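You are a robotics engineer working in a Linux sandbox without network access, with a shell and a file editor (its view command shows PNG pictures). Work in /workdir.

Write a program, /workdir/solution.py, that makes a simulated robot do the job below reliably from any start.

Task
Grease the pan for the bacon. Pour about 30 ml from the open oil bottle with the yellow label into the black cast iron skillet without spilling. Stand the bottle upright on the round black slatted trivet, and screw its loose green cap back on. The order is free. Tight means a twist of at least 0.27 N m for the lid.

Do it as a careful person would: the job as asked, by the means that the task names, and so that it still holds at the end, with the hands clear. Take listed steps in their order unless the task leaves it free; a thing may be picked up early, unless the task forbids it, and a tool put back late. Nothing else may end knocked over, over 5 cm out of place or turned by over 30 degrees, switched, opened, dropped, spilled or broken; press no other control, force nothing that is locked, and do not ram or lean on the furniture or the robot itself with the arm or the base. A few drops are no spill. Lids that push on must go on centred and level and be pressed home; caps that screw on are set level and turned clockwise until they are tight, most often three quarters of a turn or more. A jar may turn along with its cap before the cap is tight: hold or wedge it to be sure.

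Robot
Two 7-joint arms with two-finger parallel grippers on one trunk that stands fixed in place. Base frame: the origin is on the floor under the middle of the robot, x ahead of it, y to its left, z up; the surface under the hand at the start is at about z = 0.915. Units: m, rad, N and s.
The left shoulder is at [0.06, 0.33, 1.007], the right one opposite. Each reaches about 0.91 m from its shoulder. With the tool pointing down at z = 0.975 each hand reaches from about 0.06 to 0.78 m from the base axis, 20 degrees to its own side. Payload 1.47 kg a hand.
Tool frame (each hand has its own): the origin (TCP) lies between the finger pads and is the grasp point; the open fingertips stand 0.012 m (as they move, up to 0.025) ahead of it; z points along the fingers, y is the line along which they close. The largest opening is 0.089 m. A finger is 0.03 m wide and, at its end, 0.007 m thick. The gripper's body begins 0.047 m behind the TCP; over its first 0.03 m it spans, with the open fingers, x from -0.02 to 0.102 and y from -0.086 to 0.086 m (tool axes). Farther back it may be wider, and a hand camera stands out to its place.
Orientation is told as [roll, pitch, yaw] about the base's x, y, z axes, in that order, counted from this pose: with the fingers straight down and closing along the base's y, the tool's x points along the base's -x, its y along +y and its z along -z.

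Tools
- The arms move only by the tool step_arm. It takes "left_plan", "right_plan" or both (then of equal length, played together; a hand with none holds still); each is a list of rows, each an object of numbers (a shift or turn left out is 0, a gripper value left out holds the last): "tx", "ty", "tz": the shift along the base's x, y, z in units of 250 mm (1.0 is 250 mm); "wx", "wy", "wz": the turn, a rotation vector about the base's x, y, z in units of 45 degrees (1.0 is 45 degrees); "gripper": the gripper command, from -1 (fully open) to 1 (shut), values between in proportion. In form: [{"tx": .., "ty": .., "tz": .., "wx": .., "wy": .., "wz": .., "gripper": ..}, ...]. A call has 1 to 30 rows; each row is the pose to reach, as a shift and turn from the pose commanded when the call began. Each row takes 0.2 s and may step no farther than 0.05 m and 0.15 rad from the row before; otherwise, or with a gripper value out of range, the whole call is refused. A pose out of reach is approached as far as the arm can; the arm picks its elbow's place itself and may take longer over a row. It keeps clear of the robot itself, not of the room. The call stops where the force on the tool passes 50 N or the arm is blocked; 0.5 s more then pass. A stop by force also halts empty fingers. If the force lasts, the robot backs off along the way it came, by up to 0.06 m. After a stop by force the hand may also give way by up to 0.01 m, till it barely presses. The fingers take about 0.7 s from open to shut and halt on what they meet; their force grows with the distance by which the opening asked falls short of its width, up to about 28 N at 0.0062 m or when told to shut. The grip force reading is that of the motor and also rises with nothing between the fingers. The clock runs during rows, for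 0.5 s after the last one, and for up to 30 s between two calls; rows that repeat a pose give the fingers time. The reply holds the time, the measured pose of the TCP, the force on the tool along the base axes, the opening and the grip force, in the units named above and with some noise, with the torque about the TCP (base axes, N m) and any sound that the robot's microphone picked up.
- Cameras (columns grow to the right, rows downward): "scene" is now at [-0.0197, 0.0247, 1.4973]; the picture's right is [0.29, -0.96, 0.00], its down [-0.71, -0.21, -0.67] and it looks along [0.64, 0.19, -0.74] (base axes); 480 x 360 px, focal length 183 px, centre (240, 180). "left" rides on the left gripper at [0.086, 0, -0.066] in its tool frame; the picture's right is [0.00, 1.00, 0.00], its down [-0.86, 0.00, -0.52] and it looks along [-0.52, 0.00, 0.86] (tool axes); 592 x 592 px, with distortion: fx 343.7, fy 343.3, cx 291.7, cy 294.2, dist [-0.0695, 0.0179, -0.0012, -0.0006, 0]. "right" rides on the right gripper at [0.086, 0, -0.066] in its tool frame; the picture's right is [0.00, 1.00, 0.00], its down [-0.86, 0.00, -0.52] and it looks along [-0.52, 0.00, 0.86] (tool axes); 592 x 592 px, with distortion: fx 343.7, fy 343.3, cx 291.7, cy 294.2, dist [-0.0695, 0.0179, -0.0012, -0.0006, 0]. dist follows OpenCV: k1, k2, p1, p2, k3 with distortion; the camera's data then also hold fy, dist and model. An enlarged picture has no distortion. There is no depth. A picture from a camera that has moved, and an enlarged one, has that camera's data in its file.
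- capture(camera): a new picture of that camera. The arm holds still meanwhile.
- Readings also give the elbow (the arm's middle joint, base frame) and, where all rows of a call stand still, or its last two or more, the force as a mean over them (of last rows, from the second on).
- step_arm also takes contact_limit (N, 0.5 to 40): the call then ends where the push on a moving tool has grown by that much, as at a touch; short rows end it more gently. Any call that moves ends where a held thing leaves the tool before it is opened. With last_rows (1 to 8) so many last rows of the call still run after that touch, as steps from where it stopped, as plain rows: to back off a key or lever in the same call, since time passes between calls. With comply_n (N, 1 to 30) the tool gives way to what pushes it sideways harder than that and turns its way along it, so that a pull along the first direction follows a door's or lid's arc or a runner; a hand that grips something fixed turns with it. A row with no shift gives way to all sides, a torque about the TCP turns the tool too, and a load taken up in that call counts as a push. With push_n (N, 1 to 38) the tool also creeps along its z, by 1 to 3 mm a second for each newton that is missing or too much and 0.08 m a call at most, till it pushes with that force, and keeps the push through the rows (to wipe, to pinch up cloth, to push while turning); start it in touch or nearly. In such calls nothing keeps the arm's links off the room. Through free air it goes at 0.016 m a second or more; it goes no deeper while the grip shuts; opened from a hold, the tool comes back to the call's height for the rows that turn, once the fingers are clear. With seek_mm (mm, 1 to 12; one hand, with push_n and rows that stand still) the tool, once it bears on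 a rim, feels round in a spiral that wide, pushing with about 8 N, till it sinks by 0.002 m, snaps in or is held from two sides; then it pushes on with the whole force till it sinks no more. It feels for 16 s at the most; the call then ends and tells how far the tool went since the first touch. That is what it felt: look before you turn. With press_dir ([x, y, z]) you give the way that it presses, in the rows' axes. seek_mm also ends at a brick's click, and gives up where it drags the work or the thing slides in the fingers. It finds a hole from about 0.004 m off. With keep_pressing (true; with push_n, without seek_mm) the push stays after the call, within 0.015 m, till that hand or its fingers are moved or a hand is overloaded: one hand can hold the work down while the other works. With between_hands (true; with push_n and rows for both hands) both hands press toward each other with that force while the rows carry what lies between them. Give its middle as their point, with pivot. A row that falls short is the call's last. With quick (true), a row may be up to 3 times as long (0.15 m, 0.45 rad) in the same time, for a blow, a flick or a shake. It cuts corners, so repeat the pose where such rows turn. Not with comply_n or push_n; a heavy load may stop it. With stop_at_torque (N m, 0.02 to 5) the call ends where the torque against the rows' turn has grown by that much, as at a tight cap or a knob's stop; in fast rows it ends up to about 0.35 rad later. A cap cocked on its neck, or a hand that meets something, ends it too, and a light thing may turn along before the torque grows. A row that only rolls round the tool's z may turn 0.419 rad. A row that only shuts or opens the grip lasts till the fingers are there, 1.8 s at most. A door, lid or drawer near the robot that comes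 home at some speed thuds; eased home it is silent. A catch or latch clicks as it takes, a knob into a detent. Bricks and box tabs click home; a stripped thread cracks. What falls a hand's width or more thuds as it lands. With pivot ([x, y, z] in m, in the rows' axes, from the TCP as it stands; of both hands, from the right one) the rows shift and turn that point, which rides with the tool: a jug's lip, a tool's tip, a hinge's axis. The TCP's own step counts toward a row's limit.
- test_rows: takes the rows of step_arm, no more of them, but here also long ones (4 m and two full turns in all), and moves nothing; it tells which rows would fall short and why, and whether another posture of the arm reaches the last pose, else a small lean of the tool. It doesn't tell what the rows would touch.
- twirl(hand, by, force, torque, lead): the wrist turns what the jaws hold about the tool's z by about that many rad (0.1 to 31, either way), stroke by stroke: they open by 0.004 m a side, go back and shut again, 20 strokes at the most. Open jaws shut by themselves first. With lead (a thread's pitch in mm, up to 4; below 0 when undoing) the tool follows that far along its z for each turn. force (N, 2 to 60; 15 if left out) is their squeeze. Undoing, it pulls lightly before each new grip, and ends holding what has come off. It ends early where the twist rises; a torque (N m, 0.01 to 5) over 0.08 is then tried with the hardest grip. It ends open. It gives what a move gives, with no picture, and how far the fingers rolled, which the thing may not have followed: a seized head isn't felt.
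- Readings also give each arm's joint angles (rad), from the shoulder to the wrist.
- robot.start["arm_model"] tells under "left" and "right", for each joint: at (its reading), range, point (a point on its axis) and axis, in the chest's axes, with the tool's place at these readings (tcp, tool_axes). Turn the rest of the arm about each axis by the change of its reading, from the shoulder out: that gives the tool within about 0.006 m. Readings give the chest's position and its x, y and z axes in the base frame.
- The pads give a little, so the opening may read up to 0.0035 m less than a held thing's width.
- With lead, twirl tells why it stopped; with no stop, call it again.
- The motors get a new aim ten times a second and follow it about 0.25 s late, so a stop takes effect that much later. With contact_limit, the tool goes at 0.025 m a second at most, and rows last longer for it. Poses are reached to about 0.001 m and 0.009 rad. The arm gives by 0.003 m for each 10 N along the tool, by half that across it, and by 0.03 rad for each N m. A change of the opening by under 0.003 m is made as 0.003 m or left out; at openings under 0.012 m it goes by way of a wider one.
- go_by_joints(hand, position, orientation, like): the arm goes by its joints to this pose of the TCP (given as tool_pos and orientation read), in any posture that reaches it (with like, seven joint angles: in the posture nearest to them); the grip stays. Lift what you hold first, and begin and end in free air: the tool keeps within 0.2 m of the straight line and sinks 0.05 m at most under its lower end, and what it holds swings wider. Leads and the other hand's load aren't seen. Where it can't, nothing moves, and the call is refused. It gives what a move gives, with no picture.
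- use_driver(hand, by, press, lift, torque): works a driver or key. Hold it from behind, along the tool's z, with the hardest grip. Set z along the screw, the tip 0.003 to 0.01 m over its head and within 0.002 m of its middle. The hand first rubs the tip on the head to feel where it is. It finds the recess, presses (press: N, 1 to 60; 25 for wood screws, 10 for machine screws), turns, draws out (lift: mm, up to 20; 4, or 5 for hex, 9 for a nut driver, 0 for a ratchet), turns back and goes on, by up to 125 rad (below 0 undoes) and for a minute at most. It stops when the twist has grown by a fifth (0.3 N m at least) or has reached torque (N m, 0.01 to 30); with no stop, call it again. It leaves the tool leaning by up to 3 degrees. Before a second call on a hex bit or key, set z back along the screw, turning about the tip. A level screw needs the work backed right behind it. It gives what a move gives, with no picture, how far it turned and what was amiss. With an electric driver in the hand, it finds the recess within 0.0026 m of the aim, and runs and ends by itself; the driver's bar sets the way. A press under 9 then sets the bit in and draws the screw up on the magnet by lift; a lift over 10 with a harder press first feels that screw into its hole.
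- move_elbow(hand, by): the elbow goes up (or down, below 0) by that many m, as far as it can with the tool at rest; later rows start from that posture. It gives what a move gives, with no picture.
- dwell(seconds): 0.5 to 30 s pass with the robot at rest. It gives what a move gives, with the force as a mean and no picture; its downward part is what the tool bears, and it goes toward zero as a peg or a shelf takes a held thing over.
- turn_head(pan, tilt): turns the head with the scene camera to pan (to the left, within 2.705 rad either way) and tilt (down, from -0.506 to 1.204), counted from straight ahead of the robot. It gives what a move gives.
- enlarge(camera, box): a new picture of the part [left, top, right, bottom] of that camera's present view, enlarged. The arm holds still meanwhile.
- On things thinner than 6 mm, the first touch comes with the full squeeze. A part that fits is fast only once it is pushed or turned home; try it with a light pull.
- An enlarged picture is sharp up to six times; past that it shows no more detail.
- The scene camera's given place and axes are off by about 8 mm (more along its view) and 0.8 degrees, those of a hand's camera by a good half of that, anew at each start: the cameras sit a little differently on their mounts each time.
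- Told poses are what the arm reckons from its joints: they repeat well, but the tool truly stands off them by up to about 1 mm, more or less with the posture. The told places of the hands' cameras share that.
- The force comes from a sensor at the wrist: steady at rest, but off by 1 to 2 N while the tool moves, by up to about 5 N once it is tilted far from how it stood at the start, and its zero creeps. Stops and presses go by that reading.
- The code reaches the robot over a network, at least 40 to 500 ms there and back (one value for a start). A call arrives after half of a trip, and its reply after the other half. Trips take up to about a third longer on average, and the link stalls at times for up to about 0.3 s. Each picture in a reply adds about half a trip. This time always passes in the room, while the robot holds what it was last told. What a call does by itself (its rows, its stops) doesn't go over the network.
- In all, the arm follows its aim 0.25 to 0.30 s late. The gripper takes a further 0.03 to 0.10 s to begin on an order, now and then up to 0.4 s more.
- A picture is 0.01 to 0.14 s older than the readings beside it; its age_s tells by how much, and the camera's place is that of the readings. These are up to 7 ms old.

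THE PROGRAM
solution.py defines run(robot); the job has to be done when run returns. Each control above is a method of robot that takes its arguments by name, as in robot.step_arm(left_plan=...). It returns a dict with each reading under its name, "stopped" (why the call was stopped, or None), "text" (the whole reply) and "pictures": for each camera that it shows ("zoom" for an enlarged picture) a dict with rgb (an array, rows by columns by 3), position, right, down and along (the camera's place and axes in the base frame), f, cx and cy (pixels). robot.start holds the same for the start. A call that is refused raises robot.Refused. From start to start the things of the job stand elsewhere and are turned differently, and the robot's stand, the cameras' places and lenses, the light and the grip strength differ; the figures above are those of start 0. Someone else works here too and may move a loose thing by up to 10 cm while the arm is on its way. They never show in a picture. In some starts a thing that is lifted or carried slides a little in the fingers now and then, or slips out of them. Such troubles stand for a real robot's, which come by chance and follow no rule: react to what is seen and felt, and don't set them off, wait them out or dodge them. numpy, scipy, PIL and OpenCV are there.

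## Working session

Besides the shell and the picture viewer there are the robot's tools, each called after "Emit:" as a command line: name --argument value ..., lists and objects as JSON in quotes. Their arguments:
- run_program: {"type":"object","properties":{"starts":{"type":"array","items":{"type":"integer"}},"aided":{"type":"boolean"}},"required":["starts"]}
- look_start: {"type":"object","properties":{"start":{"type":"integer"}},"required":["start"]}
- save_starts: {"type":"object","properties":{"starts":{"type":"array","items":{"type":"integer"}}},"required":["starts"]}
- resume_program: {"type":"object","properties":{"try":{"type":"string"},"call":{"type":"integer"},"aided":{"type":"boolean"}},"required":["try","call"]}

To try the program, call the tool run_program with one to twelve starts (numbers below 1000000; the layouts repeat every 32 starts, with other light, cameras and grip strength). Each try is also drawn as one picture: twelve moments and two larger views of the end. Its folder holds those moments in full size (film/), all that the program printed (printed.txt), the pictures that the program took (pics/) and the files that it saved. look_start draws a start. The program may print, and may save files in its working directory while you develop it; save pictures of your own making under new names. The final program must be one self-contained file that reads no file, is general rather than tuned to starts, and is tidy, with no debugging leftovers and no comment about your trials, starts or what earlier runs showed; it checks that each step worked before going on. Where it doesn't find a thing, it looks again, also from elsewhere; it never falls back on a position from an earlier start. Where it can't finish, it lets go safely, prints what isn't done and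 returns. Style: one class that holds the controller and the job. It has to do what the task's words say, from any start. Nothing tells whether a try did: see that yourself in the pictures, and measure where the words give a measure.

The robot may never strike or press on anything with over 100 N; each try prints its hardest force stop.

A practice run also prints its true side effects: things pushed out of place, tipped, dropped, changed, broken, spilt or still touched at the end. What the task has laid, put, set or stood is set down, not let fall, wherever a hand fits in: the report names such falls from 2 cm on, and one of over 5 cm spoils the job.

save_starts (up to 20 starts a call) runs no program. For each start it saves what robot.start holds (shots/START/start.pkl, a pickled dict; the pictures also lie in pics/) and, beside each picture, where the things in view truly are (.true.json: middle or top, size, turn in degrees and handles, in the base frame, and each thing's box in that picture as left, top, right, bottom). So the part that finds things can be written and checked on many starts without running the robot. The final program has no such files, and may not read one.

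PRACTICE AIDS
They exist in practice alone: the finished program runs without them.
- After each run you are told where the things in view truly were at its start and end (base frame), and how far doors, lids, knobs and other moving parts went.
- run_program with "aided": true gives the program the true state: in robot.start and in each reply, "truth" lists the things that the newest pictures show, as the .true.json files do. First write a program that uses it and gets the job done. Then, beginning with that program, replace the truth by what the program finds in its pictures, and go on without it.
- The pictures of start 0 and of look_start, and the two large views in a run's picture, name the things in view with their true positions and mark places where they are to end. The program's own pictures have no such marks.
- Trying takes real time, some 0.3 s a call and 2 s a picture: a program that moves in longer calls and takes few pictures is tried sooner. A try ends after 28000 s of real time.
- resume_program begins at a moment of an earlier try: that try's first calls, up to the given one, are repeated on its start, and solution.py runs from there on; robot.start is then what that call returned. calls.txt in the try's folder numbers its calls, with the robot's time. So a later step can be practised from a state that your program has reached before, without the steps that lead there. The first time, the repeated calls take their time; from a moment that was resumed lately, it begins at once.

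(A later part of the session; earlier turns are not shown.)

```bash
cd /workdir && sed -n 760,1122p solution.py
```

```text
                plan = (pan + self.lattice([0.11, 0.11, 0], 0.001)).reshape(221, 221, 3)
                colours = cv2.GaussianBlur(self.sample(view, view["rgb"], plan), (0, 0), 2)
                return pan, np.log(colours[..., :2].mean(2) + 3) - np.log(colours[..., 2] + 3)
            pan = self.aim(pan, yaw)
        raise RuntimeError("the skillet was lost from sight")

    def puddle_ml(self, tint):
        """The oil in the skillet: the area that has turned yellow, times the film's depth."""
        radius = np.hypot(*np.mgrid[-110:111, -110:111]) / 1000
        change = tint - self.dry_tint
        change -= np.median(change[(radius > PAN_FLOOR[0] - 0.008) & (radius < 0.11)])
        wet = ((change > 0.13) & (radius < PAN_FLOOR[0])).astype(np.uint8)
        outlines, _ = cv2.findContours(cv2.morphologyEx(wet, cv2.MORPH_OPEN, np.ones((5, 5), np.uint8)),
                                       cv2.RETR_EXTERNAL, cv2.CHAIN_APPROX_SIMPLE)
        return OIL_FILM * max((cv2.contourArea(cv2.convexHull(outline)) for outline in outlines), default=0.0)

    def dose(self, steeper, seconds):
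        """Tip the bottle to a little more than last time, hold it there, and tip it back."""
        back = np.radians(3)
        top = back + steeper
        angles = [top / 2] + [top] * (1 + round(seconds / 0.2)) + [top - back / 2, top - back]
        axis = self.axes("right")[:, 2]
        if self.rows("right", [(NOUGHT, angle * axis) for angle in angles]):
            raise RuntimeError("the pouring hand was stopped")

    def meter_oil(self, pan, yaw, steepest):
        """Pour in short doses, each sized by what the one before added to the puddle; True once it is enough."""
        full_weight = self.weight(1.0) + OIL_NEWTON_PER_ML * self.poured_ml
        pan, tint = self.floor_tint(pan, yaw)
        if self.poured_ml < 0.5:
            self.dry_tint = tint
        steeper, seconds, flowing = 0.0, 1.0, False
        for _ in range(40):
            self.dose(np.radians(steeper), seconds)
            lost_ml = (full_weight - self.weight(1.0)) / OIL_NEWTON_PER_ML
            pan, tint = self.floor_tint(pan, yaw)
            added = max(0.0, self.puddle_ml(tint) - self.poured_ml)
            self.poured_ml += added
            if self.poured_ml > TARGET_ML - 1.5 or lost_ml > self.poured_ml + 150 or self.tilt() > steepest:
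                break
            flowing = flowing or added > 0.5
            if flowing:
                flow = added / (seconds + 0.2)
                boost = 0.5 if flow < 1.5 else 0.0
                steeper = added / OIL_ML_PER_DEGREE + boost
                seconds = float(np.clip(0.9 * (TARGET_ML - self.poured_ml) / (flow + 5 * boost) - 0.2, 0.2, 2.0))
            else:
                steeper, seconds = 1.0, 1.0
        return abs(self.poured_ml - TARGET_ML) < 6

    def pour(self):
        if self.poured_ml > TARGET_ML - 4:
            return self.poured_ml < TARGET_ML + 6
        pan = self.find_pan()
        self.rest_left()
        self.take_bottle()
        # The fuller the bottle, the sooner the oil reaches its mouth.
        onset = np.radians(np.clip(84.3 - 2.8 * (self.weight(1.0) - 6.44), 70, 88))
        yaw = self.pouring_yaw(pan)
        self.carry(self.pouring_place(pan, yaw), yaw)
        if self.slide() > 0.03:
            raise RuntimeError("the bottle has slid too far to pour from it")
        pan = self.watch_pan(pan)
        place = self.pouring_place(pan, yaw)
        self.move("right", self.at(place, self.place("right")[2]), self.sideways(yaw, 0.5), spin=0.3)
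        self.move("right", place, self.sideways(yaw, onset - np.radians(7)), spin=0.25)
        enough = self.meter_oil(self.aim(pan, yaw), yaw, onset + np.radians(10))
        self.stand_upright()
        self.rest_left()
        return enough

    # ---------------------------------------------------------------- the cap

    def see_cap_in_hand(self, view):
        """Note how far under the TCP the held cap's middle now is; False if the fingers do not hold it."""
        place, axes = self.place("left"), self.axes("left")
        cap = self.fit_cap(view, place + 0.012 * axes[:, 2], [0, 0.004, 0.02], axes @ TOOL_DOWN)
        if cap is None or not 0.03 < self.state["left_width"] < 0.042:
            return False
        self.cap_depth = (cap - place) @ axes[:, 2] - 0.001
        return True

    def check_cap(self):
        """Make sure that the cap is still held, and see where; returns the picture."""
        view = self.view("left")
        if not self.see_cap_in_hand(view):
            raise RuntimeError("the cap has left the fingers")
        return view

    def grip_cap(self, cap, axes, z):
        """Come down on the cap, looking again on the way, and shut the fingers; True if they hold it."""
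        self.grip("left", FULL_OPENING)
        for height in (1.11, 0.985, 0.985):
            self.move("left", self.at(cap, height), axes, within=0.03)
            before, cap = cap, self.fit_loose_cap(self.view("left"), cap, [0.12, 0.12, 0])
            if cap is None or self.apart(cap, before) > 0.04:
                return False
            if height < 1 and self.apart(cap, before) < 0.008:
                self.grip("left", 0.062)
                if not self.glide("left", self.at(cap, z), axes, speed=0.03, contact_limit=6):
                    self.cap_held = self.grip("left", 0.0) > 0.012
                break
        return self.cap_held

    def centre_cap(self):
        """Grip the lying cap again at right angles, which centres it; returns whether it is upright, None if lost."""
        width, middle = self.state["left_width"], self.at(self.place("left"), CAP_GRIP_Z)
        self.grip("left", 0.056)
        self.settle("left", middle, self.downward(CAP_YAWS[1]))
        if 0.012 < min(width, self.grip("left", 0.0)) < 0.03:
            return False
        view = self.view("left")
        if not self.see_cap_in_hand(view):
            return None
        # Upside down it shows its hollow, which is much darker than its outer wall.
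        top = self.place("left") + (CAP_HEIGHT / 2 - self.cap_depth - 0.001) * UP
        far = CAP_YAWS[1] + 0.6 * HALF_CIRCLE
        bands = (np.r_[self.arc(0.006, 0.0, far), self.arc(0.009, 0.0, far)],
                 np.r_[self.arc(-CAP_RADIUS, -0.006, far), self.arc(-CAP_RADIUS, -0.01, far)])
        face, wall = (np.median(self.sample(view, self.smooth(view, 1.0)[..., 0], top + band[None])) for band in bands)
        return bool(self.cap_depth > 0.011 and wall + 4 < 2.1 * (face + 4))

    def lower_cap(self, spot, axes=None):
        """Carry the held cap to a spot and down on to the counter there."""
        far = self.apart(self.place("left"), spot) > 0.06
        self.rise("left", 1.13 if far else 0.96, speed=0.08)
        for z in (1.13, 0.96) if far else (0.96,):
            self.move("left", self.at(spot, z), axes, within=0.03)
        self.glide("left", self.at(spot, CAP_GRIP_Z - 0.005), speed=0.02, contact_limit=3)

    def put_cap_down(self, spot):
        """Set the cap down on the counter, if the hand holds it, and open the fingers."""
        if self.cap_held and self.state["left_width"] > 0.012:
            self.lower_cap(spot)
        self.grip("left", FULL_OPENING)
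        self.cap_held = False

    def tip_cap(self, spot):
        """Give the held cap a quarter turn towards upright by laying the hand over, and leave it at `spot`."""
        yaw = CAP_YAWS[1] - np.pi
        before, after = (self.sideways(yaw, pitch=np.radians(slant - 90)) for slant in (-25, 65))
        self.lower_cap(spot, self.downward(CAP_YAWS[0] if self.state["left_width"] < 0.03 else CAP_YAWS[1]))
        place = self.at(self.place("left"), COUNTER + 0.029) + 0.007 * self.sideways(yaw)[:, 2]
        self.grip("left", 0.056)
        self.settle("left", place, before)
        self.grip("left", 0.0)
        self.move("left", place + 0.02 * UP, speed=0.04)
        self.move("left", place + 0.02 * UP, after, spin=0.3)
        self.glide("left", self.at(place, COUNTER + 0.02), speed=0.006, contact_limit=2.5)
        self.grip("left", self.state["left_width"] + 0.006)
        self.cap_held = False

    def fetching_grip(self, cap, view, reach):
        """Tool axes and height for taking a cap away from a place that is awkward to work at; else None."""
        dx, dy = cap[:2] - SHOULDER["left"]
        bearing = np.arctan2(dy, dx)
        if np.hypot(dx, dy) > reach:
            # With the fingers slanting outwards the hand reaches farther.
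            return self.sideways(bearing, pitch=np.radians(-50)), COUNTER + 0.03
        if bearing > 0:
            return self.downward(bearing + 0.8), CAP_GRIP_Z
        trivet = self.fit_trivet(view, cap, [0.16, 0.16, 0], 0.5)
        if trivet is not None and self.apart(trivet, cap) < TRIVET_RADIUS + 0.048:
            # The fingers close along the trivet's rim.
            dx, dy, _ = trivet - cap
            return self.downward(bearing + 0.2 + (np.arctan2(dy, dx) - bearing - 0.2) % np.pi), CAP_GRIP_Z
        return None

    def take_cap(self):
        """Lift the cap upright, centred and well up between the fingers, however it lies."""
        for attempt in range(12):
            self.rest_left()
            cap, counter = self.find_cap(), [self.look(0.0)]
            fetch = self.fetching_grip(cap, counter[0], 0.635 if attempt < 2 else 0.59)
            if fetch is not None:
                if self.grip_cap(cap, *fetch):
                    self.put_cap_down(self.find_free_spot(counter, TIPPING_SPOT, 0.15, cap))
            elif self.grip_cap(cap, self.downward(CAP_YAWS[0]), CAP_GRIP_Z):
                upright = self.centre_cap()
                if upright:
                    self.glide("left", self.at(self.place("left"), 0.98), speed=0.05)
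                    if self.see_cap_in_hand(self.view("left")) and self.cap_depth < 0.021 + 0.0005 * attempt:
                        return
                elif upright is not None:
                    self.tip_cap(self.find_free_spot(counter, TIPPING_SPOT, 0.27, cap))
            self.put_cap_down(self.place("left"))
        raise RuntimeError("the cap could not be picked up")

    def locate_neck(self):
        """The neck's place under the held cap. Two looks from different sides cancel the camera's error."""
        near, seen, turns = self.place("right"), [], []
        for yaw in (CAP_YAWS[1], CAP_YAWS[0], 0.9, 2.5):
            axes = self.downward(yaw)
            self.move("left", self.at(near, CAP_ON_RIM_Z + self.cap_depth + 0.03), axes)
            neck = self.fit_standing_neck(self.check_cap(), near, 0.022)
            if neck is not None:
                near, seen, turns = neck, seen + [neck[:2]], turns + [axes[:2, :2]]
            if len(seen) == 2:
                return seen[1] - turns[1] @ np.linalg.solve(turns[0] - turns[1], seen[0] - seen[1])
        raise RuntimeError("the bottle's neck is not seen under the cap")

    def cap_is_seated(self):
        self.check_cap()
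        return self.place("left")[2] - self.cap_depth < CAP_ON_RIM_Z - 0.006

    def seat_cap(self, neck):
        """Lower the cap over the neck, feeling round for the way in if it lands on the rim; True if it is on."""
        axes = self.downward(CAP_YAWS[0])
        self.settle("left", self.at(neck, CAP_ON_RIM_Z + self.cap_depth + 0.008), axes)
        self.check_cap()
        if not self.glide("left", self.at(neck, CAP_ON_RIM_Z + self.cap_depth - 0.02), speed=0.01, contact_limit=5):
            return False
        if self.cap_is_seated():
            return True
        self.rows("left", [(NOUGHT, NOUGHT)] * 3, push_n=6, seek_mm=4)
        return self.cap_is_seated()

    def tighten_cap(self, neck, least_turn):
        """Grip the seated cap anew and turn it clockwise; True if it gets tight, and not before `least_turn`."""
        self.grip("left", 0.046)
        self.cap_held, self.capped = False, True
        self.settle("left", self.at(neck, CAP_TURN_Z), self.downward(CAP_YAWS[0]))
        turned = 0.0
        for _ in range(2):
            reply = self.call("twirl", hand="left", by=10.0, force=20, torque=TIGHT_TWIST, lead=3)
            turned += abs(reply["fingers rolled"])
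            if reply["stopped"]:
                return "torque asked" in reply["stopped"] and turned >= least_turn
        return False

    def take_cap_off(self):
        self.call("twirl", hand="left", by=-7.0, force=40, lead=-3)
        self.grip("left", 0.0)
        if self.glide("left", self.place("left") + 0.04 * UP, speed=0.02, contact_limit=6):
            raise RuntimeError("the cap is stuck on the neck")
        self.cap_held, self.capped = True, False
        self.check_cap()

    def cap_bottle(self):
        if self.capped:
            return False
        self.carry(RIGHT_WAIT)
        spot = self.find_free_spot(self.views(), cap=self.find_cap())
        self.take_cap()
        self.rise("left", 1.13)
        self.move("left", self.at(spot, 1.25) + [-0.02, 0.17, 0.0], within=0.02)
        self.carry(spot)
        self.set_down(COUNTER)
        # Held gently and pressed on to the counter, the bottle stands plumb and does not rock under the cap.
        if not (self.grip_anew(BOTTLE_GRIPS[0]) and (self.lower_until(-10.0) or self.lower_until(-4.0))):
            raise RuntimeError("the bottle could not be held down for capping")
        for least_turn in (2.0, 2.0, 0.0, 0.0):
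            neck = self.locate_neck()
            if not self.seat_cap(neck):
                self.rise("left", self.place("left")[2] + 0.03, speed=0.03)
            elif self.tighten_cap(neck, least_turn):
                self.grip("left", FULL_OPENING)
                self.rest_left()
                return self.see_neck(self.place("right"))[0] is not None
            else:
                self.take_cap_off()
                self.rest_left()
        raise RuntimeError("the cap could not be screwed on")

    # ---------------------------------------------------------------- the trivet

    def is_over_trivet(self, within):
        """Look at the trivet past the held bottle and note where it now is; True if the bottle is over its middle."""
        self.face(self.trivet)
        seen = self.fit_trivet(self.view("scene"), self.trivet, [0.128, 0.128, 0], 0.22)
        self.trivet = seen if seen is not None and self.apart(seen, self.trivet) < 0.06 else None
        return self.trivet is not None and self.apart(self.trivet, self.place("right")) < within

    def put_bottle_away(self):
        self.have_bottle_lifted()
        for attempt in range(6):
            if self.trivet is None:
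                self.rest_right()
                self.trivet = self.find_trivet()
            self.carry(self.trivet)
            if self.is_over_trivet(0.007 + 0.003 * attempt):
                self.set_down(TRIVET_TOP)
                if self.is_over_trivet(0.025):
                    break
        else:
            raise RuntimeError("the bottle could not be centred on the trivet")
        self.release_bottle()
        self.rest_right()
        neck, _ = self.see_neck(self.trivet, TRIVET_TOP)
        if neck is None:
            # The resting fingers may hide the cap from the head.
            self.glide("right", self.place("right") + 0.06 * UP)
            neck, _ = self.see_neck(self.trivet, TRIVET_TOP)
        return neck is not None and self.apart(neck, self.trivet) < 0.04

    # ---------------------------------------------------------------- the whole job

    def clear_bottle(self):
        """Take the right hand, with the bottle if it holds it, out of the left hand's way."""
        if self.bottle_held and self.check_hold():
            self.carry(RIGHT_WAIT)
        else:
            self.rest_right()

    def return_cap(self):
        if self.cap_held:
            self.rest_left()
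            self.guarded(self.clear_bottle)
            self.put_cap_down(self.find_free_spot(self.views()))
        self.grip("left", FULL_OPENING)

    def return_bottle(self):
        self.clear_bottle()
        if self.bottle_held:
            self.carry(self.find_free_spot(self.views()))
            self.set_down(COUNTER)
            self.release_bottle()

    def guarded(self, step):
        """Run a step; returns what it returns, or None after reporting what broke it off."""
        try:
            return step()
        except (RuntimeError, self.robot.Refused) as trouble:
            print("Trouble:", trouble)
            return None

    def let_go(self):
        """Set what the hands hold down on bare counter, and take both hands out of the way."""
        for _ in range(3):
            for step in (self.stand_upright, self.return_cap, self.rest_left, self.return_bottle, self.rest_right):
                self.guarded(step)
            if not (self.bottle_held or self.cap_held):
                return

    def persist(self, step):
        """Do a part of the job, anew each time that it is broken off; True if it got done."""
        for _ in range(6):
            done = self.guarded(step)
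            if done:
                return True
            if done is not None:
                break
            if self.cap_held and self.state["left_width"] < 0.012:
                self.cap_held = False
                self.guarded(self.rest_left)
            else:
                self.let_go()
        self.let_go()
        return False

    def run(self):
        parts = {"pour the oil": self.pour, "screw the cap on": self.cap_bottle,
                 "stand the bottle on the trivet": self.put_bottle_away}
        self.guarded(self.get_ready)
        not_done = [name for name, step in parts.items() if not self.persist(step)]
        print(f"About {self.poured_ml:.0f} ml of oil are in the skillet.")
        print("Not done: " + ", ".join(not_done) + "." if not_done else "All done.")


def run(robot):
    with warnings.catch_warnings():
        warnings.filterwarnings("ignore", message="Gimbal lock")
        Job(robot).run()
```

```bash
cd /workdir && for d in runs/063_* runs/064_*; do echo "== $d"; cat $d/printed.txt | tail -8; done; ls runs/064_start846046
```

```text
== runs/063_start824024
About 31 ml of oil are in the skillet.
All done.
== runs/063_start825025
About 30 ml of oil are in the skillet.
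All done.
== runs/063_start826026
About 29 ml of oil are in the skillet.
All done.
== runs/063_start827027
About 30 ml of oil are in the skillet.
All done.
== runs/063_start828028
About 31 ml of oil are in the skillet.
All done.
== runs/063_start829029
About 31 ml of oil are in the skillet.
All done.
== runs/063_start830030
About 32 ml of oil are in the skillet.
All done.
== runs/063_start831031
About 30 ml of oil are in the skillet.
All done.
== runs/063_start832032
About 29 ml of oil are in the skillet.
All done.
== runs/063_start833033
About 29 ml of oil are in the skillet.
All done.
== runs/063_start834034
About 29 ml of oil are in the skillet.
All done.
== runs/063_start835035
About 31 ml of oil are in the skillet.
All done.
== runs/064_start836036
About 30 ml of oil are in the skillet.
All done.
== runs/064_start837037
About 30 ml of oil are in the skillet.
All done.
== runs/064_start838038
About 31 ml of oil are in the skillet.
All done.
== runs/064_start839039
About 32 ml of oil are in the skillet.
All done.
== runs/064_start840040
About 32 ml of oil are in the skillet.
All done.
== runs/064_start841041
About 30 ml of oil are in the skillet.
All done.
== runs/064_start842042
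About 31 ml of oil are in the skillet.
All done.
== runs/064_start843043
About 32 ml of oil are in the skillet.
All done.
== runs/064_start844044
About 30 ml of oil are in the skillet.
All done.
== runs/064_start845045
About 30 ml of oil are in the skillet.
All done.
== runs/064_start846046
Trouble: the left hand did not get to [0.85 0.07 1.24]: out of reach
Trouble: the left hand did not get to [0.85 0.07 1.24]: out of reach
About 30 ml of oil are in the skillet.
All done.
== runs/064_start847047
About 29 ml of oil are in the skillet.
All done.
calls.txt
film
film.png
pics
printed.txt
solution.py
```

```bash
cd /workdir && for d in runs/063_* runs/064_*; do cmp -s $d/solution.py solution.py || echo "differs: $d"; done; echo checked; head -20 runs/064_start847047/calls.txt; ls dev; grep -l -i "film" dev/*.py dev/*.txt dev/*.md 2>/dev/null | head -30
```

```text
checked
1 1.6 s go_by_joints
2 3.6 s step_arm
3 6.2 s go_by_joints
4 7.4 s turn_head
5 7.5 s capture
6 9.0 s turn_head
7 9.2 s capture
8 9.3 s enlarge
9 11.1 s turn_head
10 11.2 s capture
11 12.7 s turn_head
12 12.8 s capture
13 13.0 s enlarge
14 15.7 s step_arm
15 17.3 s step_arm
16 17.4 s capture
17 26.3 s step_arm
18 26.4 s capture
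19 27.6 s step_arm
20 27.8 s enlarge
__pycache__
base.py
cam.py
cb.py
cc.py
ch.py
cu.py
cu2.py
e1.py
e10.py
e11.py
e2.py
e3.py
e4.py
e5.py
e6.py
e7.py
e8.py
e9.py
ends.png
ends.py
ends30.png
ends35.png
ends36.png
exp_crack_a.py
exp_crack_b.py
exp_cycle.py
exp_cycle2.py
exp_drop.py
exp_flip.py
exp_high.py
exp_lean.py
exp_move.py
exp_place.py
exp_show.py
exp_tail.py
ff.py
fs.py
green_eval.py
harness.py
job.py
job_v1.py
job_v10.py
job_v11.py
job_v12.py
job_v2.py
job_v3.py
job_v4.py
job_v5.py
job_v6.py
job_v7.py
job_v8.py
job_v9.py
kin.py
lib8.py
low.py
lst.py
lv.py
m0.png
m1.png
pf.py
plan1.py
pud30.png
ring_eval.pkl
ring_eval.py
rr.py
see.py
seq.py
slides.py
sumr.py
t1.py
tc.py
tc2.py
tc3.py
v.png
x1.py
dev/ends.py
dev/job.py
dev/job_v1.py
dev/job_v10.py
dev/job_v11.py
dev/job_v12.py
dev/job_v2.py
dev/job_v3.py
dev/job_v4.py
dev/job_v5.py
dev/job_v6.py
dev/job_v7.py
dev/job_v8.py
dev/job_v9.py
```

View /workdir/runs/064_start846046/film.png

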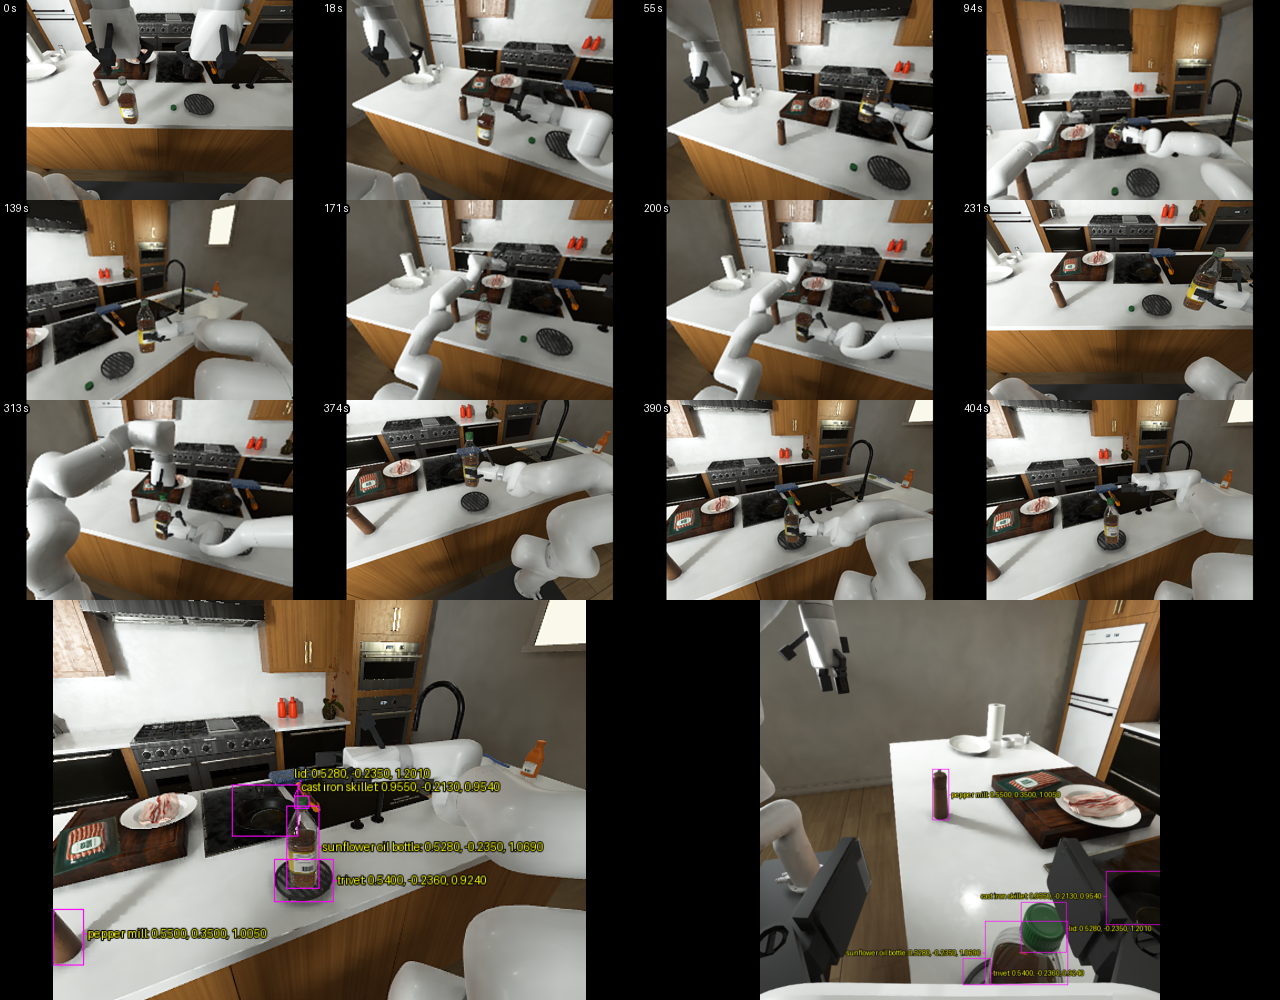

